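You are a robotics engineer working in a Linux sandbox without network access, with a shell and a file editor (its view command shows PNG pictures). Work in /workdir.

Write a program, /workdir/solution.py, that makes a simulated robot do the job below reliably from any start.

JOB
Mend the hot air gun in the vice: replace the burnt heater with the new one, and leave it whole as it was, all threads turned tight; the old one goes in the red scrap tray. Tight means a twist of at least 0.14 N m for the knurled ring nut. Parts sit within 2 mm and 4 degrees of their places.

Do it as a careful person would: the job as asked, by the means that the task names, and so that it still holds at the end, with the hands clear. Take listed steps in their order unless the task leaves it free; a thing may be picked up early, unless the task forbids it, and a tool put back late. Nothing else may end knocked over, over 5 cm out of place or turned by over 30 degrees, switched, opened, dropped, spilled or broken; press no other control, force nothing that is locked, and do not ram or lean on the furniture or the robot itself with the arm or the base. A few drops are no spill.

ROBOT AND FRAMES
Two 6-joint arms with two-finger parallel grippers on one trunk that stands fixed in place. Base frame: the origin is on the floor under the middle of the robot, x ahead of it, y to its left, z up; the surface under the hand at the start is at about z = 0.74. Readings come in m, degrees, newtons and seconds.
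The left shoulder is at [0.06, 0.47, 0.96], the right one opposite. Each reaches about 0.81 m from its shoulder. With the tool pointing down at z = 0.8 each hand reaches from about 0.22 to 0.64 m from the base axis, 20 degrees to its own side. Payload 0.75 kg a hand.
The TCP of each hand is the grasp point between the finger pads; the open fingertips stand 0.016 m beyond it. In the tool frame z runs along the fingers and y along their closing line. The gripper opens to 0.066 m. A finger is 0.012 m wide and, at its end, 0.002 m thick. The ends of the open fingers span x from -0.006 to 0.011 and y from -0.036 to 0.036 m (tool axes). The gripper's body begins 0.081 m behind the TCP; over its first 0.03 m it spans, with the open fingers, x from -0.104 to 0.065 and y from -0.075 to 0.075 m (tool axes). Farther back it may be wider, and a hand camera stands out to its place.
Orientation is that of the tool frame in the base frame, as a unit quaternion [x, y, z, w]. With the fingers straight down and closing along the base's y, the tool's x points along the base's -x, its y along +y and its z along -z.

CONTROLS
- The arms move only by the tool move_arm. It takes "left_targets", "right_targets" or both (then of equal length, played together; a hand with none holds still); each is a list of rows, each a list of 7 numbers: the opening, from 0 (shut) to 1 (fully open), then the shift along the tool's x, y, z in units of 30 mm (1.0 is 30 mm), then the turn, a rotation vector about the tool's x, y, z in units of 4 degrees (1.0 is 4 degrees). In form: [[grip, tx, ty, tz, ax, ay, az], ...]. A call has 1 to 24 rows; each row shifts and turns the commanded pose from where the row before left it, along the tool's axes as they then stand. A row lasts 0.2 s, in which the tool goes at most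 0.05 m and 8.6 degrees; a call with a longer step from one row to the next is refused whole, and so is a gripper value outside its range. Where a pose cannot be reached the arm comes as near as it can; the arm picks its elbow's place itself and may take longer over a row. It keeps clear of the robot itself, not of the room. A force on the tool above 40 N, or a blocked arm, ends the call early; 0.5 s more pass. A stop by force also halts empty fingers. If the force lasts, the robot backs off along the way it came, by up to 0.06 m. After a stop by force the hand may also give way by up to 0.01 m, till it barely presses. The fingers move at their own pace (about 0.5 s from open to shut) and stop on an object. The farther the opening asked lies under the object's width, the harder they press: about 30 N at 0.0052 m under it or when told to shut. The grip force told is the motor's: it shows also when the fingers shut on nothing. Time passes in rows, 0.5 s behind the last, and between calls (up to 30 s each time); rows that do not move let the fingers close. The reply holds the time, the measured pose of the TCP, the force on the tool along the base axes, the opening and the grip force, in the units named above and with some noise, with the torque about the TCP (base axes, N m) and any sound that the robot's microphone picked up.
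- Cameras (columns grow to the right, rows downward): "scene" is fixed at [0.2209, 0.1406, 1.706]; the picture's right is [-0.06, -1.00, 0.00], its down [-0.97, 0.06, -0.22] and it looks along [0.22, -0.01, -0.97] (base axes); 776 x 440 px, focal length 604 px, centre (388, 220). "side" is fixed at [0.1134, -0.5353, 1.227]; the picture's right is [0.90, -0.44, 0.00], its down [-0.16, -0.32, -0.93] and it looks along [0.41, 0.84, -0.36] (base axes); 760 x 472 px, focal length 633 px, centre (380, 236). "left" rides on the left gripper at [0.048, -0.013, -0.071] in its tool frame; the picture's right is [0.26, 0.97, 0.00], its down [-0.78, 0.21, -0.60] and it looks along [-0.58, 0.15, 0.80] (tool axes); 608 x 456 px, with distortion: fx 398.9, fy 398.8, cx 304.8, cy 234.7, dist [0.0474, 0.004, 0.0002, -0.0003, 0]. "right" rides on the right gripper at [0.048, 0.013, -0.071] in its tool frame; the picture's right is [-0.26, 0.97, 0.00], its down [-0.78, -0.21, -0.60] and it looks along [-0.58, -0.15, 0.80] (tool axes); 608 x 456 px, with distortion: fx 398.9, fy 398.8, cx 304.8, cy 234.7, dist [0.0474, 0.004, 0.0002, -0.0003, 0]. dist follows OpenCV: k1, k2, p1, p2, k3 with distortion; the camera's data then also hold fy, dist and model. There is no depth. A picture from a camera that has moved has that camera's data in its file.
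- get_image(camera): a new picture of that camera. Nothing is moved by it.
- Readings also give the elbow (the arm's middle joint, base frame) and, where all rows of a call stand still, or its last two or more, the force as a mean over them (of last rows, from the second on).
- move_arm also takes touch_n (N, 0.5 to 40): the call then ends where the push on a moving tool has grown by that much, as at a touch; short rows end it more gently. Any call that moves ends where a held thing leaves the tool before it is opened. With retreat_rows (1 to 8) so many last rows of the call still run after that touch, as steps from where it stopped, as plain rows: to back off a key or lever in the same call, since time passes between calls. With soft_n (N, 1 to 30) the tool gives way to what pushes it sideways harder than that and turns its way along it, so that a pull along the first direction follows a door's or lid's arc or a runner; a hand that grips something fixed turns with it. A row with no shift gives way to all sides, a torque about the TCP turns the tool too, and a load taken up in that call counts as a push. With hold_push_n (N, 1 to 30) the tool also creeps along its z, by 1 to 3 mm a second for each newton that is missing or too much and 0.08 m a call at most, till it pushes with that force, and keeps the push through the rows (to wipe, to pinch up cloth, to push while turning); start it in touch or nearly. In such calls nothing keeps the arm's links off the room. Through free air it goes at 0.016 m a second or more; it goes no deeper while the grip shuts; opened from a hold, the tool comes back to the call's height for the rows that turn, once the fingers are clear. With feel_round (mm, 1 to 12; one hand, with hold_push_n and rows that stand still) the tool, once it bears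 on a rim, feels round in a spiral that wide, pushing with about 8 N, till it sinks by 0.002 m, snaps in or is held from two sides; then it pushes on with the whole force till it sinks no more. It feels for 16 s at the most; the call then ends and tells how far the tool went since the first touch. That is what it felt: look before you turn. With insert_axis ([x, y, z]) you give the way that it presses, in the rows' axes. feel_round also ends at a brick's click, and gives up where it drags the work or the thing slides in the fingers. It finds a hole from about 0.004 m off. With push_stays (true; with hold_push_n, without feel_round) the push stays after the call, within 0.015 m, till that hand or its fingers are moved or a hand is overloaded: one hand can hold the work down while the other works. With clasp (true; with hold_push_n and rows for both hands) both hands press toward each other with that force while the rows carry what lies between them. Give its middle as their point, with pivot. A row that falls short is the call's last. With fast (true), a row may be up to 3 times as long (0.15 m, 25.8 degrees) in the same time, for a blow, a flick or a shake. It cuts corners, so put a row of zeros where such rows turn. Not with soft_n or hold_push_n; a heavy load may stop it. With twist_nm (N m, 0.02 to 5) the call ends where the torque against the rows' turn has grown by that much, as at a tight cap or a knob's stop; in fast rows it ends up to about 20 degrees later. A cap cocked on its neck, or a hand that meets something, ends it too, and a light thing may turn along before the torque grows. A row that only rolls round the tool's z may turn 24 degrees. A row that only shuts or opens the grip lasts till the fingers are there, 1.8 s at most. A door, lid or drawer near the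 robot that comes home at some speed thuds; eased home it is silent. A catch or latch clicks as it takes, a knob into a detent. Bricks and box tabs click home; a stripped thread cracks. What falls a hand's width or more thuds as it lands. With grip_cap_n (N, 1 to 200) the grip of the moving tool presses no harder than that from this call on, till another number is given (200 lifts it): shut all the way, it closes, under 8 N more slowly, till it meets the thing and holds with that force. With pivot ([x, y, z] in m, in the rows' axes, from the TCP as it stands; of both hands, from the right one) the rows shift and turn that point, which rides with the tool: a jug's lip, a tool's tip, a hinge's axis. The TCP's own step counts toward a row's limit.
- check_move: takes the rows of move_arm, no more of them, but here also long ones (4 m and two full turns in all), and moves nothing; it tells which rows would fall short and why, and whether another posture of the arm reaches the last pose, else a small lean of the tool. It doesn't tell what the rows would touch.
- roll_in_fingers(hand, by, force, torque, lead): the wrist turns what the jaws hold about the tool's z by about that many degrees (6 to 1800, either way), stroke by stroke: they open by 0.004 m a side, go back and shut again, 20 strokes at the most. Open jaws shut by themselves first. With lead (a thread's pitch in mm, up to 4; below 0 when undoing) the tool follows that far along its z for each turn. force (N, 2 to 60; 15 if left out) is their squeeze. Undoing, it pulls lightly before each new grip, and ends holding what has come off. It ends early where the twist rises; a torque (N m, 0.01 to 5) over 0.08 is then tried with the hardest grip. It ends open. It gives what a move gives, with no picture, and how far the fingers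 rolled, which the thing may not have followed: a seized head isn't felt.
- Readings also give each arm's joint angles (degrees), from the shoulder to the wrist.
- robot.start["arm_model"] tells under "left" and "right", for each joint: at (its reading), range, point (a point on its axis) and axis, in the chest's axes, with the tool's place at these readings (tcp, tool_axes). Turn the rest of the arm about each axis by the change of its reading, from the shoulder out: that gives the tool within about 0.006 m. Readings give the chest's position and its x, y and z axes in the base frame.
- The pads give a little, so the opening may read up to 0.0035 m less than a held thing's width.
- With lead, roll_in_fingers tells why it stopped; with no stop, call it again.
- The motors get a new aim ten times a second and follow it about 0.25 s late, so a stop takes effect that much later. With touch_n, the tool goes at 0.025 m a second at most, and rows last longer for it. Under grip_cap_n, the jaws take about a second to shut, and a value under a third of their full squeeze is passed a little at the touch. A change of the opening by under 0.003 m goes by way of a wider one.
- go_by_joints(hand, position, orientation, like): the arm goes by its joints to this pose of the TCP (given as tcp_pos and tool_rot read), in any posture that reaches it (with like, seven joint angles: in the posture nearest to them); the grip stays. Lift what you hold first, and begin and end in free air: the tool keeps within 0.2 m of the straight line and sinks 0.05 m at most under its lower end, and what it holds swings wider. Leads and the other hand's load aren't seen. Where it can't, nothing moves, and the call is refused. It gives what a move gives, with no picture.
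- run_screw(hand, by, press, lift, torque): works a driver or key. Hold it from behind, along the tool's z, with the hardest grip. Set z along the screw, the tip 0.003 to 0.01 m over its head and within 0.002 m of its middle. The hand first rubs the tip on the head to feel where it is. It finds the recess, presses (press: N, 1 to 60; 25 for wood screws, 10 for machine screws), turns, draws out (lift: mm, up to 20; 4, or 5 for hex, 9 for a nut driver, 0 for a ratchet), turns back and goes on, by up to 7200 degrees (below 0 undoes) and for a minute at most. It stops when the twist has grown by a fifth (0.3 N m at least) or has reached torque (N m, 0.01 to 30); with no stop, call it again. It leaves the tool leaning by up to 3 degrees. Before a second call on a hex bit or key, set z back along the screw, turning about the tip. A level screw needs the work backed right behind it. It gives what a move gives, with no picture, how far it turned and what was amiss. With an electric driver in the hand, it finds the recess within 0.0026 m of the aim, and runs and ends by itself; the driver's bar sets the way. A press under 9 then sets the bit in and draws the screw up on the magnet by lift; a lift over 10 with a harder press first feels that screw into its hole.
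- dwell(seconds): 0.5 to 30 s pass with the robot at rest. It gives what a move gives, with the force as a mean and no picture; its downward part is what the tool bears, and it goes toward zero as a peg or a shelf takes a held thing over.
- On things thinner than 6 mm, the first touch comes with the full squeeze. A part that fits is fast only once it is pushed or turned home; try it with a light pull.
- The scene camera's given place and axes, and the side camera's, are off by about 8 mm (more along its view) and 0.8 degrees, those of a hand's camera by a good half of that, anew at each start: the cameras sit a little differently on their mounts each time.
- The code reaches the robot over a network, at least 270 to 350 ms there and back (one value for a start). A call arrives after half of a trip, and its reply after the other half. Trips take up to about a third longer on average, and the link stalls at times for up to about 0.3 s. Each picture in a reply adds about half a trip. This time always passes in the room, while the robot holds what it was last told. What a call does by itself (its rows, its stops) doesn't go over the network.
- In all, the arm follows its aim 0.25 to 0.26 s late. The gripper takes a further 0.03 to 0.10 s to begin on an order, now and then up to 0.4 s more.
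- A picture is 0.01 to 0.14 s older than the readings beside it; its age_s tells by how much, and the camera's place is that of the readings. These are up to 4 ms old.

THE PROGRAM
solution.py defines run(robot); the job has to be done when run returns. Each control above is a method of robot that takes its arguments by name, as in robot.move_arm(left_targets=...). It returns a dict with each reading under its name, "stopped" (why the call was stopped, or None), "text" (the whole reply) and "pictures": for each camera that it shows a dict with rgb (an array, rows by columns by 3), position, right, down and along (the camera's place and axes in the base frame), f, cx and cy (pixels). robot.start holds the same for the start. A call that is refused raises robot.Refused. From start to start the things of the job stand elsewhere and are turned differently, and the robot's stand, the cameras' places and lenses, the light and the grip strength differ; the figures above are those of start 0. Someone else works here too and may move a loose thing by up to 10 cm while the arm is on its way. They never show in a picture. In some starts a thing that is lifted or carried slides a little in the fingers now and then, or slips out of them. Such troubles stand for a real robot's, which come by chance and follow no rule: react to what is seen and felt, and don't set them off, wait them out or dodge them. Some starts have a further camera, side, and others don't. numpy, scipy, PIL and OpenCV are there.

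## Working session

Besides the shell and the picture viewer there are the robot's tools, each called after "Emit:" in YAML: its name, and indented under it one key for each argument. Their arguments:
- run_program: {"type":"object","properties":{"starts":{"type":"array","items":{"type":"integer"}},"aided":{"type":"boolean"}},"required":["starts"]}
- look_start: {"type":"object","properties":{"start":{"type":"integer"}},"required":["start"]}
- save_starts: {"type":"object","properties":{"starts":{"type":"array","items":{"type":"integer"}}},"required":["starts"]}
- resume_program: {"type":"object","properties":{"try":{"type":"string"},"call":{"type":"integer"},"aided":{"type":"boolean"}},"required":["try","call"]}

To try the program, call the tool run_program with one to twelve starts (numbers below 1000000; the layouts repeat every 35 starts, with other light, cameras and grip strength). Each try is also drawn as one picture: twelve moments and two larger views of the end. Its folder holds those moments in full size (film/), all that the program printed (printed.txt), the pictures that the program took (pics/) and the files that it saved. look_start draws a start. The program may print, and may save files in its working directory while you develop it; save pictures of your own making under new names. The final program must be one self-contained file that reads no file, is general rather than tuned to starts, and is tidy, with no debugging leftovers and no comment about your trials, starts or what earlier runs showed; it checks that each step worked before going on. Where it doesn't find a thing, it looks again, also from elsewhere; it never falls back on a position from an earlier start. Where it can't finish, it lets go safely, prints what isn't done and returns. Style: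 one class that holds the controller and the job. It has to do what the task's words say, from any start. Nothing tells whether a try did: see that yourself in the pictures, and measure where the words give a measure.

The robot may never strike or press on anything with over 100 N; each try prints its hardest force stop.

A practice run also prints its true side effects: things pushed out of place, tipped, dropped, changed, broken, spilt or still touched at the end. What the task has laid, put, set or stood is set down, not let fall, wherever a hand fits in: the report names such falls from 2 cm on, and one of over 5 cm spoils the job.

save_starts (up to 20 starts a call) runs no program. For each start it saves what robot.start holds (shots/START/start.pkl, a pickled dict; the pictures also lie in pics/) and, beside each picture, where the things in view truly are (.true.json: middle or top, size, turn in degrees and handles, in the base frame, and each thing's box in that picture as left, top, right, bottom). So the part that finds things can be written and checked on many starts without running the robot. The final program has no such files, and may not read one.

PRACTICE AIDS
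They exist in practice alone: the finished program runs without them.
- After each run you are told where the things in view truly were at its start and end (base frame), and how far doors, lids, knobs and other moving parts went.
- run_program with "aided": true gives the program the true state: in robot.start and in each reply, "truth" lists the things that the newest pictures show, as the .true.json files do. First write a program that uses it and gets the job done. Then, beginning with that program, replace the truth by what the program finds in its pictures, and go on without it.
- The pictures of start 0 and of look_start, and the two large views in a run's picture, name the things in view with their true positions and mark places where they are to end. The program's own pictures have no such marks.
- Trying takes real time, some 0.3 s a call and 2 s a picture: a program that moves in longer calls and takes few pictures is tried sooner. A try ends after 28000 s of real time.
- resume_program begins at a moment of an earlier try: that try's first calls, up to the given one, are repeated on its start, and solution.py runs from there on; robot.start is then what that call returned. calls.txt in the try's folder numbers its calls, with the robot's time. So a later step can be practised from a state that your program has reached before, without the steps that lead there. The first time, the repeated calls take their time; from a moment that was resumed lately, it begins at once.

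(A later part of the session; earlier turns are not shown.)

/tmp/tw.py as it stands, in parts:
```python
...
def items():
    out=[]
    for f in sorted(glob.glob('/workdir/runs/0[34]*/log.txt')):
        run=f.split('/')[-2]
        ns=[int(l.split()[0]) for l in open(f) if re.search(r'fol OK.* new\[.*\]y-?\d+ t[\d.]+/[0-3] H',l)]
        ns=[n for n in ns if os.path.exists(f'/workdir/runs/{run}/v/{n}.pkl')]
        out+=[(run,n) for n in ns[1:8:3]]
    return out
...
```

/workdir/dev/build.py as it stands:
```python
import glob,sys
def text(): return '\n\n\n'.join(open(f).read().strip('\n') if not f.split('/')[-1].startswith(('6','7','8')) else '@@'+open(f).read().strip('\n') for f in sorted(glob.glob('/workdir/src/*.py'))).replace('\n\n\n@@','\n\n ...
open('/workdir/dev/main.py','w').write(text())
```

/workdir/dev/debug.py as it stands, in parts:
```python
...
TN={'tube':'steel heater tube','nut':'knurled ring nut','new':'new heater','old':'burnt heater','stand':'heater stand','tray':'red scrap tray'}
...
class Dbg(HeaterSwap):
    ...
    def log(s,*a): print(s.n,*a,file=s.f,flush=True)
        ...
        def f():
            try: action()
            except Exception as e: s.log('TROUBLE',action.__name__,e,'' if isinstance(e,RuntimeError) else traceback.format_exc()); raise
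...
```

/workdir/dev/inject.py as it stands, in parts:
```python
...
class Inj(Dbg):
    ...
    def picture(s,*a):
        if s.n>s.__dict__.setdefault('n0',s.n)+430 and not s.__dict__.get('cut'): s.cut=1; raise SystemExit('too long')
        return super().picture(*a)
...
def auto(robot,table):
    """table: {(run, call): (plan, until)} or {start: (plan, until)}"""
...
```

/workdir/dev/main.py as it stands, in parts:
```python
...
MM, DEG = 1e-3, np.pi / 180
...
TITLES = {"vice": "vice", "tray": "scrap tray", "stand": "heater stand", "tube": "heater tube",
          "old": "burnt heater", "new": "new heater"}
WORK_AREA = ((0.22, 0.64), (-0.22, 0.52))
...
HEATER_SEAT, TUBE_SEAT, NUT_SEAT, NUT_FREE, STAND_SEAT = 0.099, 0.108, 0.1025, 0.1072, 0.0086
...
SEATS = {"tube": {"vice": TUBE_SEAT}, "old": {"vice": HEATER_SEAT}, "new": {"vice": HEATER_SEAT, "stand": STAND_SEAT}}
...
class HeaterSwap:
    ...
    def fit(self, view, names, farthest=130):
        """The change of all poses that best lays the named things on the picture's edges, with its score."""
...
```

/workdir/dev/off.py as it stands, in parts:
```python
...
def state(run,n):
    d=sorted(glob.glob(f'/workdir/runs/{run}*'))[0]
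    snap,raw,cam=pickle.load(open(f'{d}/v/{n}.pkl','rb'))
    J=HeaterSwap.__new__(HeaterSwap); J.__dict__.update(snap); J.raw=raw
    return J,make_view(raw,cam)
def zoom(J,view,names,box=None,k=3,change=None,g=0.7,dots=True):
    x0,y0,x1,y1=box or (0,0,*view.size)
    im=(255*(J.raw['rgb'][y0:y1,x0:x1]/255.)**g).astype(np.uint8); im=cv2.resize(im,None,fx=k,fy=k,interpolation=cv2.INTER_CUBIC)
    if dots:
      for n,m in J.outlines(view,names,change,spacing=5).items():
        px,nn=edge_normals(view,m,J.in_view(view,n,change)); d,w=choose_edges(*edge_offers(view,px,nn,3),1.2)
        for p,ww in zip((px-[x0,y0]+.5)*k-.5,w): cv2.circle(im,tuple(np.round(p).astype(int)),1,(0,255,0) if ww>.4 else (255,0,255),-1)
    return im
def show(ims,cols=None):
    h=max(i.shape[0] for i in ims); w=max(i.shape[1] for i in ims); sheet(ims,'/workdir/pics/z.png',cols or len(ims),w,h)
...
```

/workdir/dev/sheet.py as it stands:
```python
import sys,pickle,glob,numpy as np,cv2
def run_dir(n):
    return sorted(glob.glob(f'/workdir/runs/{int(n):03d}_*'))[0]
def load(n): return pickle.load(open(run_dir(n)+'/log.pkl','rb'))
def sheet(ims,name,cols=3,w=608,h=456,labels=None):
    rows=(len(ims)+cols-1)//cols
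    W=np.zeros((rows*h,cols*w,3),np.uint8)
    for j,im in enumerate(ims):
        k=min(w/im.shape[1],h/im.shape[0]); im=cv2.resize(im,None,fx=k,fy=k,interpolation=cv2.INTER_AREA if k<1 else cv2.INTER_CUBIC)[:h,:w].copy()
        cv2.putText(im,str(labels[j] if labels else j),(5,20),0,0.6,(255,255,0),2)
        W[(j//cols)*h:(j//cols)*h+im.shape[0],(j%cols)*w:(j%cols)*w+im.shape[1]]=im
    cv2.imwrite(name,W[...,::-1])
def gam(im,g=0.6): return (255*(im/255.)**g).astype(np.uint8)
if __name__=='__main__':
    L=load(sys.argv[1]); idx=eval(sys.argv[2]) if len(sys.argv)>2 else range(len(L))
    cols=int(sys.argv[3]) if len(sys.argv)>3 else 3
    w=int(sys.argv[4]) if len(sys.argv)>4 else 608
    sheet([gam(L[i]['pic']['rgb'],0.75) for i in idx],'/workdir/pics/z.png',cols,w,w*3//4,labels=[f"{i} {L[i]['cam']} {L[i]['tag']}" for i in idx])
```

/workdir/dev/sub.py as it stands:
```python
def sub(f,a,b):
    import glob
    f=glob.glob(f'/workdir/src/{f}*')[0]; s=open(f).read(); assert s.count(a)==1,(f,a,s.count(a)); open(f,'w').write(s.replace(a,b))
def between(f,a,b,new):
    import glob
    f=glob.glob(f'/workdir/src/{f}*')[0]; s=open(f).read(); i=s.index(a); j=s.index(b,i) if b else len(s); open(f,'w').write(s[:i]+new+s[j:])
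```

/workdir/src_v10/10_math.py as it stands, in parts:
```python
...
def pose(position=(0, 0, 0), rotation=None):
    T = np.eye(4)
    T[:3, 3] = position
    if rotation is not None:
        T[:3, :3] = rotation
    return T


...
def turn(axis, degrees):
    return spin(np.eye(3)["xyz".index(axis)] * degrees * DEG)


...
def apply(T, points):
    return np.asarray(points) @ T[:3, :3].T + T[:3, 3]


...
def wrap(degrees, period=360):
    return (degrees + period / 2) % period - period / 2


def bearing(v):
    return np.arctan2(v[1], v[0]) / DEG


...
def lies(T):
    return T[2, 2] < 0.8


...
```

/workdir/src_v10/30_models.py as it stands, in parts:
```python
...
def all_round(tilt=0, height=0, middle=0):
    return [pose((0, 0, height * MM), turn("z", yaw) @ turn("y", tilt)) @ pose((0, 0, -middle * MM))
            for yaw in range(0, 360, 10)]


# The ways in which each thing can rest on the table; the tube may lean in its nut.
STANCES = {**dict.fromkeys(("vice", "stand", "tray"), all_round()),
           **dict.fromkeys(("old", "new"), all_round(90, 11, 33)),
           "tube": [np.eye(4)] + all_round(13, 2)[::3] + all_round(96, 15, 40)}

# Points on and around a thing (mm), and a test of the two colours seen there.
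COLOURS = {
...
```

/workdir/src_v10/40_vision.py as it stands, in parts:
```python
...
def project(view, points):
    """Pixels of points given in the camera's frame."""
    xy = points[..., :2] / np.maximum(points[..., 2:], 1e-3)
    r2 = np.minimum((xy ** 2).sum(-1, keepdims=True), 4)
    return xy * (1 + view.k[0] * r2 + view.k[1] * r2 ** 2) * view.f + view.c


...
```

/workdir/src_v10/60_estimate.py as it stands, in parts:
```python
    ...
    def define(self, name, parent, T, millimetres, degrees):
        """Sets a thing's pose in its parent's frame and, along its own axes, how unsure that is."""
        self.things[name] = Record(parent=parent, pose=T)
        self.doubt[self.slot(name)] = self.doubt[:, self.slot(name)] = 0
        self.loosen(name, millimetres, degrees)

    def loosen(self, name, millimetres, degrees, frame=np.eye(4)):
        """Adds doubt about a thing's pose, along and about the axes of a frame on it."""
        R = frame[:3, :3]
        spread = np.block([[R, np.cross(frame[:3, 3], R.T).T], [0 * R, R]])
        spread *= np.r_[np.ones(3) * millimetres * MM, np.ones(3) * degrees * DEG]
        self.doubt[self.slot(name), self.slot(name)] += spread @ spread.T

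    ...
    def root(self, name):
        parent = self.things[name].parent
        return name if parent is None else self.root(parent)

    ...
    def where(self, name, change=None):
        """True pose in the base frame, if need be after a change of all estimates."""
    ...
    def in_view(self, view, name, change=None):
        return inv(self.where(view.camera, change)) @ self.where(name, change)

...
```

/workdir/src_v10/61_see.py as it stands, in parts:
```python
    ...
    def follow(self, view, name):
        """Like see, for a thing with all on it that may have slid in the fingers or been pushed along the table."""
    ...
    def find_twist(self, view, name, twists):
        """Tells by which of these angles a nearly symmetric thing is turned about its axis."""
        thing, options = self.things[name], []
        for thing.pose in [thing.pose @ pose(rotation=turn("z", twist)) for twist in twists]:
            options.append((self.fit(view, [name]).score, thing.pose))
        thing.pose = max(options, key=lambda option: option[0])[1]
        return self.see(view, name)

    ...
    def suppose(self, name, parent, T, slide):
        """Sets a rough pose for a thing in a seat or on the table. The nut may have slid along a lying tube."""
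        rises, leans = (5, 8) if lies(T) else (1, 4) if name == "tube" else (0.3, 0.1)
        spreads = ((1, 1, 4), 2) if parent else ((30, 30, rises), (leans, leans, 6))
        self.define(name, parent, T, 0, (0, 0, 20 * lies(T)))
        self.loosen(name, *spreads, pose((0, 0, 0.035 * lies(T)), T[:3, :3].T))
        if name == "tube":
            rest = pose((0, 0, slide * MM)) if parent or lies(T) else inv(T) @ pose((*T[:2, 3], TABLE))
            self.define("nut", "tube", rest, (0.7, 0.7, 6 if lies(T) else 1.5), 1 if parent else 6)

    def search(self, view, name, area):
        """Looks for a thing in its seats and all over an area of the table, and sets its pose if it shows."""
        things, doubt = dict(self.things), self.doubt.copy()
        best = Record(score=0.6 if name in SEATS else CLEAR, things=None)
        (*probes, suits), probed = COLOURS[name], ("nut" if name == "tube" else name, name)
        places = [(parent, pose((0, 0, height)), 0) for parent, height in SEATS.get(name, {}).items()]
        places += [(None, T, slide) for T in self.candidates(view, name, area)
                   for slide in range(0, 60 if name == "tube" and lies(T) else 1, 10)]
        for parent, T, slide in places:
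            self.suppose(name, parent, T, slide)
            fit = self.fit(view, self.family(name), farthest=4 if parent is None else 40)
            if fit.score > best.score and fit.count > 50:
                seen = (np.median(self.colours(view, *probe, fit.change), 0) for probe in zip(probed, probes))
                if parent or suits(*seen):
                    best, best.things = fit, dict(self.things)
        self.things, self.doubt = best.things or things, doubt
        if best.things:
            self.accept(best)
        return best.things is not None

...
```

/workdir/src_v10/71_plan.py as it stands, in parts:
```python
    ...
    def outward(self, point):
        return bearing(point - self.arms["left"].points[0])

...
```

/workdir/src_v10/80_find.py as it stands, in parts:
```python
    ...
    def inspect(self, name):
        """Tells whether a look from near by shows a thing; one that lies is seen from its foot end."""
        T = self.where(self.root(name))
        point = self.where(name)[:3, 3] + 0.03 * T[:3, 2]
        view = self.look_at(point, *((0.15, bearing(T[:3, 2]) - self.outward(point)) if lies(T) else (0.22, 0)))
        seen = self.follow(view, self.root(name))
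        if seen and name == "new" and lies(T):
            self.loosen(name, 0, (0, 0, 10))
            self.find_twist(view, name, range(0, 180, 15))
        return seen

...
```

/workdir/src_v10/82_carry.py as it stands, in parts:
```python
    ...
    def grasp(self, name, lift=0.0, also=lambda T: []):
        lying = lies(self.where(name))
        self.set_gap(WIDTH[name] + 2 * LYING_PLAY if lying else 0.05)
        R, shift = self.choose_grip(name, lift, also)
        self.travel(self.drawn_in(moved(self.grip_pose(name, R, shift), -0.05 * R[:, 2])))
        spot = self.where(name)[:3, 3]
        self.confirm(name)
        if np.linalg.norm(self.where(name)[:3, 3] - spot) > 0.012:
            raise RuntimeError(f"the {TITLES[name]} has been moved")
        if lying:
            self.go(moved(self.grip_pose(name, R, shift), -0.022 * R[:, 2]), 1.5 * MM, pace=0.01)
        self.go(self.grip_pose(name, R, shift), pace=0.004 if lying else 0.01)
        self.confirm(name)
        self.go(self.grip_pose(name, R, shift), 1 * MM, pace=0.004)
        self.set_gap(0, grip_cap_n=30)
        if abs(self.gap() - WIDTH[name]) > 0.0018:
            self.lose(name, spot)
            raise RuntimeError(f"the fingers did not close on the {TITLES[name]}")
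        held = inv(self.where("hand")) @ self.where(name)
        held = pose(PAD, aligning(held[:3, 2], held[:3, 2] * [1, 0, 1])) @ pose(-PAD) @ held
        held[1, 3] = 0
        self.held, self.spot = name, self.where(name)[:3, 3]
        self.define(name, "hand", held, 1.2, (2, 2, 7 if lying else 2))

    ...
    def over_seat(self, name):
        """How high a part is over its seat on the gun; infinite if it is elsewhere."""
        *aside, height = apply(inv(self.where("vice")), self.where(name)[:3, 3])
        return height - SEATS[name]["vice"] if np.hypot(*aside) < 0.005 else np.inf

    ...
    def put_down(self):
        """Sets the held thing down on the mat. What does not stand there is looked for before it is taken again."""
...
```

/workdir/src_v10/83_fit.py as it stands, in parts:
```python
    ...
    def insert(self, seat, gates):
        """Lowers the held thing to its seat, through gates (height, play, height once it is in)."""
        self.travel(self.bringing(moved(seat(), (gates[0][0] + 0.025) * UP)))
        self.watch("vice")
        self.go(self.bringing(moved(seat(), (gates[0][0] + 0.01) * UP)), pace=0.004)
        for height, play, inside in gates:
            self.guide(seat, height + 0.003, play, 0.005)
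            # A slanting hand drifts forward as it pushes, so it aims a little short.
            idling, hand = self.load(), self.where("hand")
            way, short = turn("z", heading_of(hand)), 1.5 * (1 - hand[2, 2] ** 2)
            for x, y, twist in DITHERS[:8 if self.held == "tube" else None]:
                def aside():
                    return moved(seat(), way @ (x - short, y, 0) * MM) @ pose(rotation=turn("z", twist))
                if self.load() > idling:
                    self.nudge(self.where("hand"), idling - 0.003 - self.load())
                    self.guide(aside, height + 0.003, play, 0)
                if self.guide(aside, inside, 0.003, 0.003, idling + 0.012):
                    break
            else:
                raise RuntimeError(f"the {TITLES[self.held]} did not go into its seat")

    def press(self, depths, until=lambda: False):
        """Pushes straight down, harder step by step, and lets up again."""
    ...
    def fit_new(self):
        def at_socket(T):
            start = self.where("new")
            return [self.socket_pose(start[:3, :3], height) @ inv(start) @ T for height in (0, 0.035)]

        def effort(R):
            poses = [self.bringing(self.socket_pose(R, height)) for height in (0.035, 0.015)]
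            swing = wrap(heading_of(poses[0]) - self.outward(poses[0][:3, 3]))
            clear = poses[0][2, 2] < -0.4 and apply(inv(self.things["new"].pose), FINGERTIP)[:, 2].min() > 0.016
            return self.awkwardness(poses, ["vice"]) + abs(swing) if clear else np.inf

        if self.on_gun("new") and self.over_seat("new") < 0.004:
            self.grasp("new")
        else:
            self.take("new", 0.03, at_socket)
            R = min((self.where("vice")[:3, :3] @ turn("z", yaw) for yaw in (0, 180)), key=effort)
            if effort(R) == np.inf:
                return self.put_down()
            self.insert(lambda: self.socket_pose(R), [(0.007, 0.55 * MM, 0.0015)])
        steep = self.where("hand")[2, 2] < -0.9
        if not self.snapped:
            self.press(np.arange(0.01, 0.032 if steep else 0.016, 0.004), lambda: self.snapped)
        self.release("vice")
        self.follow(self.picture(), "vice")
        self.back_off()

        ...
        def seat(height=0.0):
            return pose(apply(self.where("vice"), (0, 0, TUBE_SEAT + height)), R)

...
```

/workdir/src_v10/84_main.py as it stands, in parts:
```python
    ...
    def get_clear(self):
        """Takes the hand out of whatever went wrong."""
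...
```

Emit:
run_program:
  starts: [12,2,14,16,19,24,26,33]
  aided: true

```text
start 12: the program ran to its end; ended at 457 s after 213 calls; force stops 0; side effects: none; picture: runs/050_start12/film.png
truly, at the start (base frame, m): steel heater tube middle [0.405, 0.105, 0.891], turned -90.0 degrees; new heater middle [0.312, -0.032, 0.782], turned -124.0 degrees; knurled ring nut middle [0.405, 0.105, 0.85], turned -90.0 degrees; scrap top [0.415, 0.275, 0.744], turned -87.0 degrees; heater stand middle [0.312, -0.032, 0.753], turned -124.0 degrees; earpiece middle [0.323, -0.163, 0.754], turned -95.0 degrees; wide camera middle [0.383, -0.163, 0.755], turned -98.0 degrees; main board middle [0.383, -0.221, 0.754], turned -87.0 degrees; main camera middle [0.323, -0.225, 0.755], turned -84.0 degrees; main board cover middle [0.455, -0.195, 0.752], turned -93.0 degrees; red scrap tray middle [0.415, 0.275, 0.754], turned -87.0 degrees; small parts board middle [0.395, -0.225, 0.746], turned -90.0 degrees; front camera middle [0.323, -0.283, 0.754], turned -86.0 degrees; copper shield can middle [0.383, -0.283, 0.752], turned -94.0 degrees; vibration motor middle [0.455, -0.275, 0.754], turned -90.0 degrees; hot air gun leaflet middle [0.653, 0.021, 0.873], turned -84.0 degrees
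truly, at the end (base frame, m): steel heater tube middle [0.405, 0.104, 0.891], turned -146.0 degrees; new heater middle [0.405, 0.105, 0.871], turned -89.0 degrees; knurled ring nut middle [0.405, 0.105, 0.854], turned 43.0 degrees; burnt heater middle [0.419, 0.281, 0.753], turned -179.0 degrees; scrap top [0.415, 0.275, 0.744], turned -87.0 degrees; red scrap tray middle [0.415, 0.275, 0.754], turned -87.0 degrees; front camera middle [0.323, -0.283, 0.754], turned -86.0 degrees; main camera middle [0.323, -0.225, 0.755], turned -84.0 degrees; copper shield can middle [0.383, -0.283, 0.752], turned -94.0 degrees; main board middle [0.383, -0.221, 0.754], turned -87.0 degrees; empty phone frame middle [0.415, -0.45, 0.754], turned -90.0 degrees; earpiece middle [0.323, -0.163, 0.754], turned -95.0 degrees; small parts board middle [0.395, -0.225, 0.746], turned -90.0 degrees; vibration motor middle [0.455, -0.275, 0.754], turned -90.0 degrees; wide camera middle [0.383, -0.163, 0.755], turned -98.0 degrees; main board cover middle [0.455, -0.195, 0.752], turned -93.0 degrees
Trouble: the heater tube has slipped.
Done.

start 2: the program ran to its end; ended at 226 s after 99 calls; force stops 0; side effects: none; picture: runs/050_start2/film.png
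truly, at the start (base frame, m): steel heater tube middle [0.405, 0.155, 0.891], turned -90.0 degrees; new heater middle [0.412, 0.004, 0.782], turned -90.0 degrees; knurled ring nut middle [0.405, 0.155, 0.85], turned -90.0 degrees; scrap top [0.415, 0.325, 0.744], turned -87.0 degrees; earpiece middle [0.323, -0.113, 0.754], turned -95.0 degrees; wide camera middle [0.383, -0.113, 0.755], turned -98.0 degrees; heater stand middle [0.412, 0.004, 0.753], turned -90.0 degrees; main camera middle [0.323, -0.175, 0.755], turned -84.0 degrees; main board middle [0.383, -0.171, 0.754], turned -87.0 degrees; red scrap tray middle [0.415, 0.325, 0.754], turned -87.0 degrees; small parts board middle [0.395, -0.175, 0.746], turned -90.0 degrees; main board cover middle [0.455, -0.145, 0.752], turned -93.0 degrees; front camera middle [0.323, -0.233, 0.754], turned -86.0 degrees; copper shield can middle [0.383, -0.233, 0.752], turned -94.0 degrees; hot air gun leaflet middle [0.637, 0.051, 0.873], turned -97.0 degrees
truly, at the end (base frame, m): steel heater tube middle [0.295, 0.134, 0.783], turned -98.0 degrees; new heater middle [0.412, 0.004, 0.782], turned -90.0 degrees; knurled ring nut middle [0.295, 0.134, 0.747], turned 82.0 degrees; burnt heater middle [0.412, 0.329, 0.753], turned -177.0 degrees; scrap top [0.415, 0.325, 0.744], turned -87.0 degrees; red scrap tray middle [0.415, 0.325, 0.754], turned -87.0 degrees; front camera middle [0.323, -0.233, 0.754], turned -86.0 degrees; empty phone frame middle [0.415, -0.4, 0.754], turned -90.0 degrees; copper shield can middle [0.383, -0.233, 0.752], turned -94.0 degrees; main camera middle [0.323, -0.175, 0.755], turned -84.0 degrees; main board middle [0.383, -0.171, 0.754], turned -87.0 degrees; vibration motor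 middle [0.455, -0.225, 0.754], turned -90.0 degrees; small parts board middle [0.395, -0.175, 0.746], turned -90.0 degrees; earpiece middle [0.323, -0.113, 0.754], turned -95.0 degrees; wide camera middle [0.383, -0.113, 0.755], turned -98.0 degrees; main board cover middle [0.455, -0.145, 0.752], turned -93.0 degrees
Trouble: the heater tube has slipped.
Done.

start 14: the program ran to its end; ended at 515 s after 227 calls; force stops 0; side effects: none; picture: runs/050_start14/film.png
truly, at the start (base frame, m): steel heater tube middle [0.505, 0.105, 0.891], turned -90.0 degrees; new heater middle [0.477, -0.049, 0.782], turned -89.0 degrees; knurled ring nut middle [0.505, 0.105, 0.85], turned -90.0 degrees; scrap top [0.515, 0.275, 0.744], turned -87.0 degrees; earpiece middle [0.423, -0.163, 0.754], turned -95.0 degrees; main camera middle [0.423, -0.225, 0.755], turned -84.0 degrees; wide camera middle [0.483, -0.163, 0.755], turned -98.0 degrees; heater stand middle [0.477, -0.049, 0.753], turned -89.0 degrees; main board middle [0.483, -0.221, 0.754], turned -87.0 degrees; front camera middle [0.423, -0.283, 0.754], turned -86.0 degrees; small parts board middle [0.495, -0.225, 0.746], turned -90.0 degrees; main board cover middle [0.555, -0.195, 0.752], turned -93.0 degrees; vibration motor middle [0.555, -0.275, 0.754], turned -90.0 degrees
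truly, at the end (base frame, m): steel heater tube middle [0.504, 0.105, 0.891], turned -85.0 degrees; new heater middle [0.505, 0.105, 0.871], turned -89.0 degrees; knurled ring nut middle [0.505, 0.105, 0.854], turned 106.0 degrees; burnt heater middle [0.509, 0.277, 0.753], turned -177.0 degrees; scrap top [0.515, 0.275, 0.744], turned -87.0 degrees; front camera middle [0.423, -0.283, 0.754], turned -86.0 degrees; main camera middle [0.423, -0.225, 0.755], turned -84.0 degrees; red scrap tray middle [0.515, 0.275, 0.754], turned -87.0 degrees; copper shield can middle [0.483, -0.283, 0.752], turned -94.0 degrees; earpiece middle [0.423, -0.163, 0.754], turned -95.0 degrees; main board middle [0.483, -0.221, 0.754], turned -87.0 degrees; small parts board middle [0.495, -0.225, 0.746], turned -90.0 degrees; empty phone frame middle [0.515, -0.45, 0.754], turned -90.0 degrees; wide camera middle [0.483, -0.163, 0.755], turned -98.0 degrees; vibration motor middle [0.555, -0.275, 0.754], turned -90.0 degrees; main board cover middle [0.555, -0.195, 0.752], turned -93.0 degrees
Trouble: the heater tube has slipped.
Done.

start 16: the program ran to its end; ended at 1093 s after 383 calls; force stops 0; side effects: none; picture: runs/050_start16/film.png
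truly, at the start (base frame, m): steel heater tube middle [0.455, 0.105, 0.891], turned -90.0 degrees; new heater middle [0.357, -0.054, 0.782], turned -122.0 degrees; knurled ring nut middle [0.455, 0.105, 0.85], turned -90.0 degrees; scrap top [0.465, 0.275, 0.744], turned -87.0 degrees; heater stand middle [0.357, -0.054, 0.753], turned -122.0 degrees; earpiece middle [0.373, -0.163, 0.754], turned -95.0 degrees; wide camera middle [0.433, -0.163, 0.755], turned -98.0 degrees; main camera middle [0.373, -0.225, 0.755], turned -84.0 degrees; main board middle [0.433, -0.221, 0.754], turned -87.0 degrees; main board cover middle [0.505, -0.195, 0.752], turned -93.0 degrees; small parts board middle [0.445, -0.225, 0.746], turned -90.0 degrees; red scrap tray middle [0.465, 0.275, 0.754], turned -87.0 degrees; front camera middle [0.373, -0.283, 0.754], turned -86.0 degrees; copper shield can middle [0.433, -0.283, 0.752], turned -94.0 degrees; vibration motor middle [0.505, -0.275, 0.754], turned -90.0 degrees
truly, at the end (base frame, m): steel heater tube middle [0.326, 0.164, 0.783], turned -96.0 degrees; new heater middle [0.413, 0.034, 0.773], turned -104.0 degrees; knurled ring nut middle [0.326, 0.165, 0.747], turned 95.0 degrees; burnt heater middle [0.461, 0.278, 0.753], turned -177.0 degrees; scrap top [0.465, 0.275, 0.744], turned -87.0 degrees; front camera middle [0.373, -0.283, 0.754], turned -86.0 degrees; red scrap tray middle [0.465, 0.275, 0.754], turned -87.0 degrees; main camera middle [0.373, -0.225, 0.755], turned -84.0 degrees; copper shield can middle [0.433, -0.283, 0.752], turned -94.0 degrees; main board middle [0.433, -0.221, 0.754], turned -87.0 degrees; earpiece middle [0.373, -0.163, 0.754], turned -95.0 degrees; empty phone frame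 middle [0.465, -0.45, 0.754], turned -90.0 degrees; small parts board middle [0.445, -0.225, 0.746], turned -90.0 degrees; vibration motor middle [0.505, -0.275, 0.754], turned -90.0 degrees; wide camera middle [0.433, -0.163, 0.755], turned -98.0 degrees; main board cover middle [0.505, -0.195, 0.752], turned -93.0 degrees
Trouble: the new heater has slipped.
Trouble: the new heater was not found.
Trouble: the new heater was not found.
Trouble: the new heater was not found.
Trouble: the new heater was not found.
Trouble: the new heater was not found.
Trouble: the new heater was not found.
Not done: the new heater is not fitted, the ring nut is not tight.

start 19: the program ran to its end; ended at 436 s after 213 calls; force stops 0; side effects: none; picture: runs/050_start19/film.png
truly, at the start (base frame, m): steel heater tube middle [0.405, 0.105, 0.891], turned -90.0 degrees; new heater middle [0.33, 0.001, 0.782], turned -122.0 degrees; knurled ring nut middle [0.405, 0.105, 0.85], turned -90.0 degrees; scrap top [0.415, 0.275, 0.744], turned -87.0 degrees; heater stand middle [0.33, 0.001, 0.753], turned -122.0 degrees; wide camera middle [0.383, -0.163, 0.755], turned -98.0 degrees; earpiece middle [0.323, -0.163, 0.754], turned -95.0 degrees; main board middle [0.383, -0.221, 0.754], turned -87.0 degrees; main board cover middle [0.455, -0.195, 0.752], turned -93.0 degrees; main camera middle [0.323, -0.225, 0.755], turned -84.0 degrees; small parts board middle [0.395, -0.225, 0.746], turned -90.0 degrees; front camera middle [0.323, -0.283, 0.754], turned -86.0 degrees; copper shield can middle [0.383, -0.283, 0.752], turned -94.0 degrees; vibration motor middle [0.455, -0.275, 0.754], turned -90.0 degrees; red scrap tray middle [0.415, 0.275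, 0.754], turned -87.0 degrees; hot air gun leaflet middle [0.659, 0.164, 0.873], turned -79.0 degrees
truly, at the end (base frame, m): steel heater tube middle [0.405, 0.105, 0.891], turned -90.0 degrees; new heater middle [0.405, 0.105, 0.871], turned -87.0 degrees; knurled ring nut middle [0.405, 0.105, 0.854], turned 91.0 degrees; burnt heater middle [0.413, 0.281, 0.753], turned -177.0 degrees; scrap top [0.415, 0.275, 0.744], turned -87.0 degrees; front camera middle [0.323, -0.283, 0.754], turned -86.0 degrees; red scrap tray middle [0.415, 0.275, 0.754], turned -87.0 degrees; copper shield can middle [0.383, -0.283, 0.752], turned -94.0 degrees; main camera middle [0.323, -0.225, 0.755], turned -84.0 degrees; empty phone frame middle [0.415, -0.45, 0.754], turned -90.0 degrees; main board middle [0.383, -0.221, 0.754], turned -87.0 degrees; small parts board middle [0.395, -0.225, 0.746], turned -90.0 degrees; earpiece middle [0.323, -0.163, 0.754], turned -95.0 degrees; vibration motor middle [0.455, -0.275, 0.754], turned -90.0 degrees; wide camera middle [0.383, -0.163, 0.755], turned -98.0 degrees; main board cover middle [0.455, -0.195, 0.752], turned -93.0 degrees
Trouble: the heater tube has slipped.
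Done.

start 24: the program ran to its end; ended at 300 s after 121 calls; force stops 0; side effects: none; picture: runs/050_start24/film.png
truly, at the start (base frame, m): steel heater tube middle [0.505, 0.105, 0.891], turned -90.0 degrees; new heater middle [0.405, 0.032, 0.782], turned -112.0 degrees; knurled ring nut middle [0.505, 0.105, 0.85], turned -90.0 degrees; scrap top [0.515, 0.275, 0.744], turned -87.0 degrees; heater stand middle [0.405, 0.032, 0.753], turned -112.0 degrees; earpiece middle [0.423, -0.163, 0.754], turned -95.0 degrees; main camera middle [0.423, -0.225, 0.755], turned -84.0 degrees; wide camera middle [0.483, -0.163, 0.755], turned -98.0 degrees; main board middle [0.483, -0.221, 0.754], turned -87.0 degrees; small parts board middle [0.495, -0.225, 0.746], turned -90.0 degrees; red scrap tray middle [0.515, 0.275, 0.754], turned -87.0 degrees; copper shield can middle [0.483, -0.283, 0.752], turned -94.0 degrees; main board cover middle [0.555, -0.195, 0.752], turned -93.0 degrees
truly, at the end (base frame, m): steel heater tube middle [0.397, 0.244, 0.783], turned -16.0 degrees; new heater middle [0.405, 0.032, 0.782], turned -112.0 degrees; knurled ring nut middle [0.397, 0.244, 0.747], turned -170.0 degrees; burnt heater middle [0.507, 0.279, 0.753], turned -177.0 degrees; scrap top [0.515, 0.275, 0.744], turned -87.0 degrees; front camera middle [0.423, -0.283, 0.754], turned -86.0 degrees; main camera middle [0.423, -0.225, 0.755], turned -84.0 degrees; red scrap tray middle [0.515, 0.275, 0.754], turned -87.0 degrees; copper shield can middle [0.483, -0.283, 0.752], turned -94.0 degrees; earpiece middle [0.423, -0.163, 0.754], turned -95.0 degrees; main board middle [0.483, -0.221, 0.754], turned -87.0 degrees; empty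 phone frame middle [0.515, -0.45, 0.754], turned -90.0 degrees; small parts board middle [0.495, -0.225, 0.746], turned -90.0 degrees; wide camera middle [0.483, -0.163, 0.755], turned -98.0 degrees; vibration motor middle [0.555, -0.275, 0.754], turned -90.0 degrees; heater stand middle [0.405, 0.032, 0.753], turned -112.0 degrees
Trouble: the heater tube has slipped.
Done.

start 26: the program ran to its end; ended at 1169 s after 393 calls; force stops 0; side effects: none; picture: runs/050_start26/film.png
truly, at the start (base frame, m): steel heater tube middle [0.505, 0.155, 0.891], turned -90.0 degrees; new heater middle [0.439, 0.015, 0.782], turned -123.0 degrees; knurled ring nut middle [0.505, 0.155, 0.85], turned -90.0 degrees; scrap top [0.515, 0.325, 0.744], turned -87.0 degrees; heater stand middle [0.439, 0.015, 0.753], turned -123.0 degrees; earpiece middle [0.423, -0.113, 0.754], turned -95.0 degrees; main camera middle [0.423, -0.175, 0.755], turned -84.0 degrees; wide camera middle [0.483, -0.113, 0.755], turned -98.0 degrees; main board middle [0.483, -0.171, 0.754], turned -87.0 degrees; front camera middle [0.423, -0.233, 0.754], turned -86.0 degrees; small parts board middle [0.495, -0.175, 0.746], turned -90.0 degrees; main board cover middle [0.555, -0.145, 0.752], turned -93.0 degrees; copper shield can middle [0.483, -0.233, 0.752], turned -94.0 degrees; vibration motor middle [0.555, -0.225, 0.754], turned -90.0 degrees; red scrap tray middle [0.515, 0.325, 0.754], turned -87.0 degrees
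truly, at the end (base frame, m): steel heater tube middle [0.375, 0.215, 0.783], turned -93.0 degrees; new heater middle [0.434, 0.01, 0.783], turned -123.0 degrees; knurled ring nut middle [0.375, 0.215, 0.747], turned 105.0 degrees; burnt heater middle [0.505, 0.325, 0.753], turned -176.0 degrees; scrap top [0.515, 0.325, 0.744], turned -87.0 degrees; red scrap tray middle [0.515, 0.325, 0.754], turned -87.0 degrees; front camera middle [0.423, -0.233, 0.754], turned -86.0 degrees; main camera middle [0.423, -0.175, 0.755], turned -84.0 degrees; copper shield can middle [0.483, -0.233, 0.752], turned -94.0 degrees; empty phone frame middle [0.515, -0.4, 0.754], turned -90.0 degrees; main board middle [0.483, -0.171, 0.754], turned -87.0 degrees; earpiece middle [0.423, -0.113, 0.754], turned -95.0 degrees; small parts board middle [0.495, -0.175, 0.746], turned -90.0 degrees; vibration motor middle [0.555, -0.225, 0.754], turned -90.0 degrees; wide camera middle [0.483, -0.113, 0.755], turned -98.0 degrees
Trouble: the new heater has slipped.
Trouble: the new heater was not found.
Trouble: the new heater was not found.
Trouble: the new heater was not found.
Trouble: the new heater was not found.
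Trouble: the new heater was not found.
Trouble: the new heater was not found.
Not done: the new heater is not fitted, the ring nut is not tight.

start 33: the program ran to its end; ended at 247 s after 109 calls; force stops 0; side effects: none; picture: runs/050_start33/film.png
truly, at the start (base frame, m): steel heater tube middle [0.405, 0.105, 0.891], turned -90.0 degrees; new heater middle [0.353, -0.026, 0.782], turned -112.0 degrees; knurled ring nut middle [0.405, 0.105, 0.85], turned -90.0 degrees; scrap top [0.415, 0.275, 0.744], turned -87.0 degrees; earpiece middle [0.323, -0.163, 0.754], turned -95.0 degrees; wide camera middle [0.383, -0.163, 0.755], turned -98.0 degrees; heater stand middle [0.353, -0.026, 0.753], turned -112.0 degrees; main camera middle [0.323, -0.225, 0.755], turned -84.0 degrees; main board middle [0.383, -0.221, 0.754], turned -87.0 degrees; main board cover middle [0.455, -0.195, 0.752], turned -93.0 degrees; small parts board middle [0.395, -0.225, 0.746], turned -90.0 degrees; front camera middle [0.323, -0.283, 0.754], turned -86.0 degrees; copper shield can middle [0.383, -0.283, 0.752], turned -94.0 degrees; vibration motor middle [0.455, -0.275, 0.754], turned -90.0 degrees; red scrap tray middle [0.415, 0.275, 0.754], turned -87.0 degrees
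truly, at the end (base frame, m): steel heater tube middle [0.275, 0.126, 0.783], turned -102.0 degrees; new heater middle [0.353, -0.026, 0.782], turned -112.0 degrees; knurled ring nut middle [0.276, 0.125, 0.747], turned 83.0 degrees; burnt heater middle [0.406, 0.276, 0.753], turned -178.0 degrees; scrap top [0.415, 0.275, 0.744], turned -87.0 degrees; front camera middle [0.323, -0.283, 0.754], turned -86.0 degrees; red scrap tray middle [0.415, 0.275, 0.754], turned -87.0 degrees; copper shield can middle [0.383, -0.283, 0.752], turned -94.0 degrees; main camera middle [0.323, -0.225, 0.755], turned -84.0 degrees; main board middle [0.383, -0.221, 0.754], turned -87.0 degrees; empty phone frame middle [0.415, -0.45, 0.754], turned -90.0 degrees; earpiece middle [0.323, -0.163, 0.754], turned -95.0 degrees; small parts board middle [0.395, -0.225, 0.746], turned -90.0 degrees; vibration motor middle [0.455, -0.275, 0.754], turned -90.0 degrees; wide camera middle [0.383, -0.163, 0.755], turned -98.0 degrees; main board cover middle [0.455, -0.195, 0.752], turned -93.0 degrees
Trouble: the burnt heater has slipped.
Done.
```

```bash
cd /workdir; for r in 050_start16 050_start26; do sed -n '/INJECT/,$p' runs/$r/log.txt | sed 's/  */ /g' | cut -c1-120 | head -12; done; python3 - <<'E'
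import sys; sys.path.insert(0,'/workdir/dev')
from off import *
ims=[]
for r in ('050_start16','050_start26'):
    ns=[int(l.split()[0]) for l in open(f'/workdir/runs/{r}/log.txt') if 'search new False' in l][:4]
    for n in ns:
        J,v=state(r,n); ims.append(cv2.resize(zoom(J,v,[],k=1,dots=False),(400,300)))
    print(ns,J.truth.get('new heater'))
show(ims,4)
E
```

```text
104 INJECT drop row 6 of 13
105 !! None ['heard: thud']
105 TROUBLE fit_new the new heater has slipped 
107 go [451.6 106.1 962.9] h-29 t8 err [-1.1 -0.6 0.5] 0.3 3s F [-2.9 3.4 -0.3]
107 ===== find_lost t 251.1
109 go [296.4 56.5 966.3] h-55 t0 err [-1.6 0.5 -1.1] 0.2 3s F [-3.5 7.7 -1.6]
110 fol OK 0.75 n347 s0 vice:0.75 D[0.3 0.2 -0.2 -1.4 1.3 2.4] 
110 search new False 
111 go [300.0 470.0 1000.0] h0 t0 err [-1.6 -1.6 -1.1] 1.1 7s F [-1.5 -0.2 -0.7]
113 go [354.0 72.8 872.7] h-50 t0 err [-0.7 -0.1 -0.6] 0.3 6s F [0.2 -1.1 2.3]
114 fol OK 0.75 n426 s0 vice:0.76 D[0.3 0.2 -0.2 -1.4 1.4 2.4] 
114 search new False 
102 INJECT drop row 10 of 13
103 TROUBLE fit_new the new heater has slipped 
105 go [437.9 17.9 868.0] h-50 t4 err [1.4 -0.6 2.9] 0.6 3s F [4.5 -6.0 3.0]
105 ===== find_lost t 252.5
107 go [343.2 66.4 966.2] h-50 t0 err [0.1 1.0 1.0] 0.3 3s F [-2.4 1.8 1.1]
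108 fol OK 0.72 n343 s0 vice:0.73 D[0.9 0.7 -0.7 -3.1 1.1 1.9] 
108 search new False 
109 go [300.0 470.0 1000.0] h0 t0 err [-0.5 -0.5 -0.9] 1.0 7s F [1.1 -0.7 1.3]
111 go [385.0 30.4 872.6] h-51 t0 err [1.2 2.7 -2.4] 0.5 6s F [-8.2 11.7 -2.3]
112 fol OK 0.68 n217 s0 vice:0.69 D[0.8 0.6 -0.7 -3.1 1.1 1.7] 
112 search new False 
113 go [477.9 174.5 889.8] h-32 t0 err [0.7 0.2 -1.2] 0.2 5s F [-5.3 4.0 0.2]
[110, 114, 116, 118] {'name': 'new heater', 'centre': [0.413, 0.034, 0.773], 'size': [0.018, 0.018, 0.066], 'yaw': -104.0, 'tilt': 0, 'foot_top_z': [0.74, 0.807]}
[108, 112, 114, 116] {'name': 'new heater', 'centre': [0.434, 0.01, 0.783], 'size': [0.018, 0.018, 0.066], 'yaw': -123.0, 'tilt': 16, 'foot_top_z': [0.748, 0.819]}
```

View /workdir/pics/z.png

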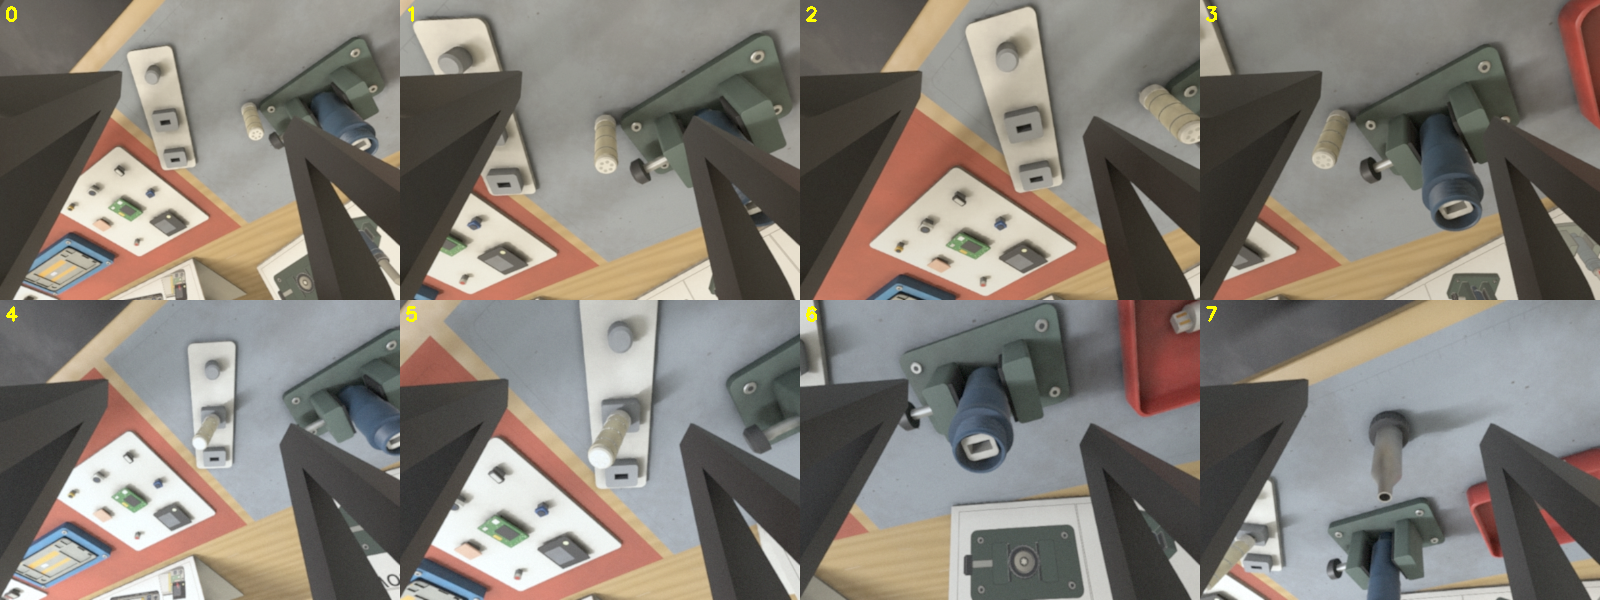

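```bash
cd /workdir; grep -l "did not go into" runs/0[2-5]*/log.txt | tr '\n' ' '; cat > /tmp/e4.py <<'E'
import sys; sys.path.insert(0,'/workdir/dev')
from sub import *
sub('30','''           **dict.fromkeys(("old", "new"), all_round(90, 11, 33)),
''','''           **dict.fromkeys(("old", "new"), [np.eye(4)] + all_round(90, 11, 33)),
''')
sub('30','''# Points on and around''','''LEANS = [np.eye(3)] + [turn(axis, degrees) for axis in "xy" for degrees in (-12, 12)]

# Points on and around''')
sub('30','''all_round(96, 15, 40)}

LEANS''','''all_round(96, 15, 40)}
LEANS''')
sub('30','''# The ways in which each thing can rest on the table; the tube may lean in its nut.''','''# The ways in which each thing can rest on the table (the tube may lean in its nut), and in a seat.''')
sub('61','''(1, 4) if name == "tube" else (0.3, 0.1)
        spreads = ((1, 1, 4), 2) if parent''','''(1.5, 4) if name in SEATS else (0.3, 0.1)
        spreads = ((1, 1, 4), (3, 3, 2)) if parent''')
sub('61','''        places = [(parent, pose((0, 0, height)), 0) for parent, height in SEATS.get(name, {}).items()]
''','''        places = [(parent, pose((0, 0, height), R), 0) for parent, height in SEATS.get(name, {}).items() for R in LEANS]
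''')
sub('80','''((0.15, bearing(T[:3, 2]) - self.outward(point)) if lies(T) else (0.22, 0)))
        seen = self.follow(view, self.root(name))
        if seen and name == "new" and lies(T):
''','''((0.15, bearing(T[:3, 2]) - self.outward(point)) if lies(T) else (0.22, 0)))
        seen = self.follow(view, self.root(name))
        if seen and self.root(name) == "new":
''')
sub('82','''        self.define(name, "hand", held, 1.2, (2, 2, 7 if lying else 2))''','''        self.define(name, "hand", held, 1.2, (2, 2, 7 if self.root(name) == "new" else 2))''')
sub('83','''            else:
                raise RuntimeError(f"the {TITLES[self.held]} did not go into its seat")
''','''            else:
                name = self.held
                self.get_clear()
                self.put_down()
                raise RuntimeError(f"the {TITLES[name]} did not go into its seat")
''')
sub('83','''self.over_seat("new") < 0.004:''','''self.over_seat("new") < 0.004 and self.where("new")[2, 2] > np.cos(6 * DEG):''')
E
python3 /tmp/e4.py; python3 dev/build.py; cat > /tmp/fs.py <<'E'
import sys,os,time; sys.path.insert(0,'/workdir/dev')
os.environ['OMP_NUM_THREADS']=os.environ['OPENBLAS_NUM_THREADS']='1'
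from off import *
from multiprocessing import Pool
def one(it):
    r,n,name,area=it
    J,v=state(r,n); J.follow(v,'vice'); ok=J.search(v,name,area or WORK_AREA)
    if not ok: return f'{r} {n} -'
    T=J.where(name); s=J.fit(v,[name]).score; tw=''
    if J.root(name)=='new':
        J.loosen(name,0,(0,0,10)); J.find_twist(v,name,range(0,180,15)); T=J.where(name)
    t=J.truth.get(TN[name],{})
    return f"{r} {n} {J.things[name].parent} {apply(T,(0,0,.033))*1000} t{np.degrees(np.arccos(T[2,2])):.0f} yaw{wrap(bearing(T[:3,0])-90-t.get('yaw',0),180):.0f} {s:.2f} true {t.get('centre')}"
its=[]
for r,c in (('050_start16',(.413,.034)),('050_start26',(.434,.01))):
    ns=[int(l.split()[0]) for l in open(f'/workdir/runs/{r}/log.txt') if 'search new False' in l]
    its+=[(r,n,'new',[(a-.06,a+.06) for a in c] if i<2 else None) for i,n in enumerate(ns[:14])]
for x in Pool(2).map(one,its): print(x)
E
time python3 /tmp/fs.py
```

```text
runs/022_start5/log.txt runs/046_start5/log.txt 050_start16 110 None [409.6  34.7 772.9] t1 yaw-15 0.67 true [0.413, 0.034, 0.773]
050_start16 114 None [409.   35.2 773.1] t0 yaw-61 0.70 true [0.413, 0.034, 0.773]
050_start16 116 None [409.4  33.6 772.8] t0 yaw-1 0.73 true [0.413, 0.034, 0.773]
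050_start16 118 None [408.4  35.4 773.3] t0 yaw4 0.69 true [0.413, 0.034, 0.773]
050_start16 120 None [408.9  35.3 772.8] t0 yaw-61 0.67 true [0.413, 0.034, 0.773]
050_start16 122 None [409.   34.8 773.7] t1 yaw-0 0.70 true [0.413, 0.034, 0.773]
050_start16 124 -
050_start16 126 None [409.7  35.7 773.7] t1 yaw1 0.68 true [0.413, 0.034, 0.773]
050_start16 128 None [409.6  35.4 773.5] t1 yaw61 0.66 true [0.413, 0.034, 0.773]
050_start16 131 None [408.7  35.2 773.1] t1 yaw-51 0.63 true [0.413, 0.034, 0.773]
050_start16 133 -
050_start16 137 None [408.6  35.5 773.1] t0 yaw-64 0.64 true [0.413, 0.034, 0.773]
050_start16 139 None [408.5  35.3 773. ] t0 yaw-5 0.63 true [0.413, 0.034, 0.773]
050_start16 141 -
050_start26 108 -
050_start26 112 -
050_start26 114 -
050_start26 116 -
050_start26 118 -
050_start26 120 -
050_start26 122 -
050_start26 124 -
050_start26 128 -
050_start26 133 stand [429.8  12.5 781.7] t15 yaw-0 0.69 true [0.434, 0.01, 0.783]
050_start26 137 stand [431.4  12.6 784. ] t14 yaw-1 0.68 true [0.434, 0.01, 0.783]
050_start26 139 -
050_start26 141 -
050_start26 143 -
real	2m50.937s
user	4m56.680s
sys	0m0.363s
```

```bash
cd /workdir; cat > /tmp/t.py <<'E'
import sys; sys.path.insert(0,'/workdir/dev')
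from off import *
ims=[]
for n in (108,112,128,133):
    J,v=state('050_start26',n); J.follow(v,'vice'); best=None; o=[]
    for R in LEANS:
        J.suppose('new','stand',pose((0,0,STAND_SEAT),R),0); f=J.fit(v,['new'],farthest=40); o.append((round(f.score,2),round(getattr(f,'strain',0)),getattr(f,'count',0)))
        if best is None or f.score>best[0].score: best=f,J.things['new']
    J.things['new']=best[1]; print(n,o)
    if best[0].score>0:
        c=project(v,apply(J.in_view(v,'new'),(0,0,.03))).astype(int); x,y=np.clip(c-60,0,v.size-120)
        ims.append(zoom(J,v,['new'],(x,y,x+120,y+120),3,best[0].change,g=1.3))
show(ims,4)
import importlib.util
src=open('/tmp/tw.py').read(); ns={}; exec(src[:src.index('def one')],ns); out=[]
for run,n in ns['items']()[::3]:
    J,v=state(run,n); J.follow(v,'new'); J.loosen('new',0,(0,0,7)); P=J.things['new'].pose; s=[]
    for a in (0,60,120):
        J.things['new'].pose=P@pose(rotation=turn('z',a)); s.append(J.fit(v,['new']).score)
    out.append(round(s[0]-max(s[1:]),3))
print(np.array(out)*100)
E
python3 /tmp/t.py
```

```text
108 [(np.float64(0.44), 14, 149), (np.float64(0.32), 12, 146), (np.float64(0.52), 3, 151), (np.float64(0.47), 4, 148), (np.float64(0.33), 3, 144)]
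112 [(np.float64(0.43), 16, 237), (np.float64(0.31), 5, 243), (np.float64(0.56), 4, 250), (np.float64(0.43), 8, 237), (np.float64(0.33), 1, 230)]
128 [(0.0, 0, 0), (0.0, 0, 0), (0.0, 0, 0), (0.0, 0, 0), (0.0, 0, 0)]
133 [(np.float64(0.62), 18, 231), (np.float64(0.43), 3, 241), (np.float64(0.69), 4, 226), (np.float64(0.59), 17, 234), (np.float64(0.35), 16, 236)]
[-1.5 -0.3  0.1  4.5  0.2 -0.3  0.   0.3 -0.4  0.  -0.1 -0.6  5.5  0.   5.6 -0.2  7.2  6.5]
```

View /workdir/pics/z.png

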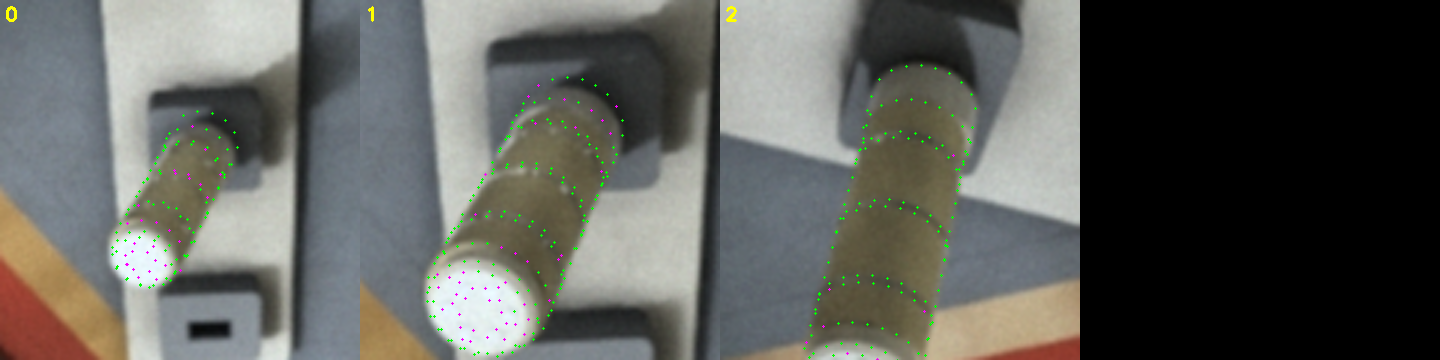

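```bash
cd /workdir; cat > solution.py <<'E'
import sys; sys.path.insert(0,'/workdir/dev')
from inject import auto
def run(robot): auto(robot,{
 ('050_start16',107):([],['refit_tube']),
 ('050_start26',105):([],['refit_tube']),
 })
E
sed -i 's/+430 and/+520 and/' dev/inject.py
```

```text
(no output)
```

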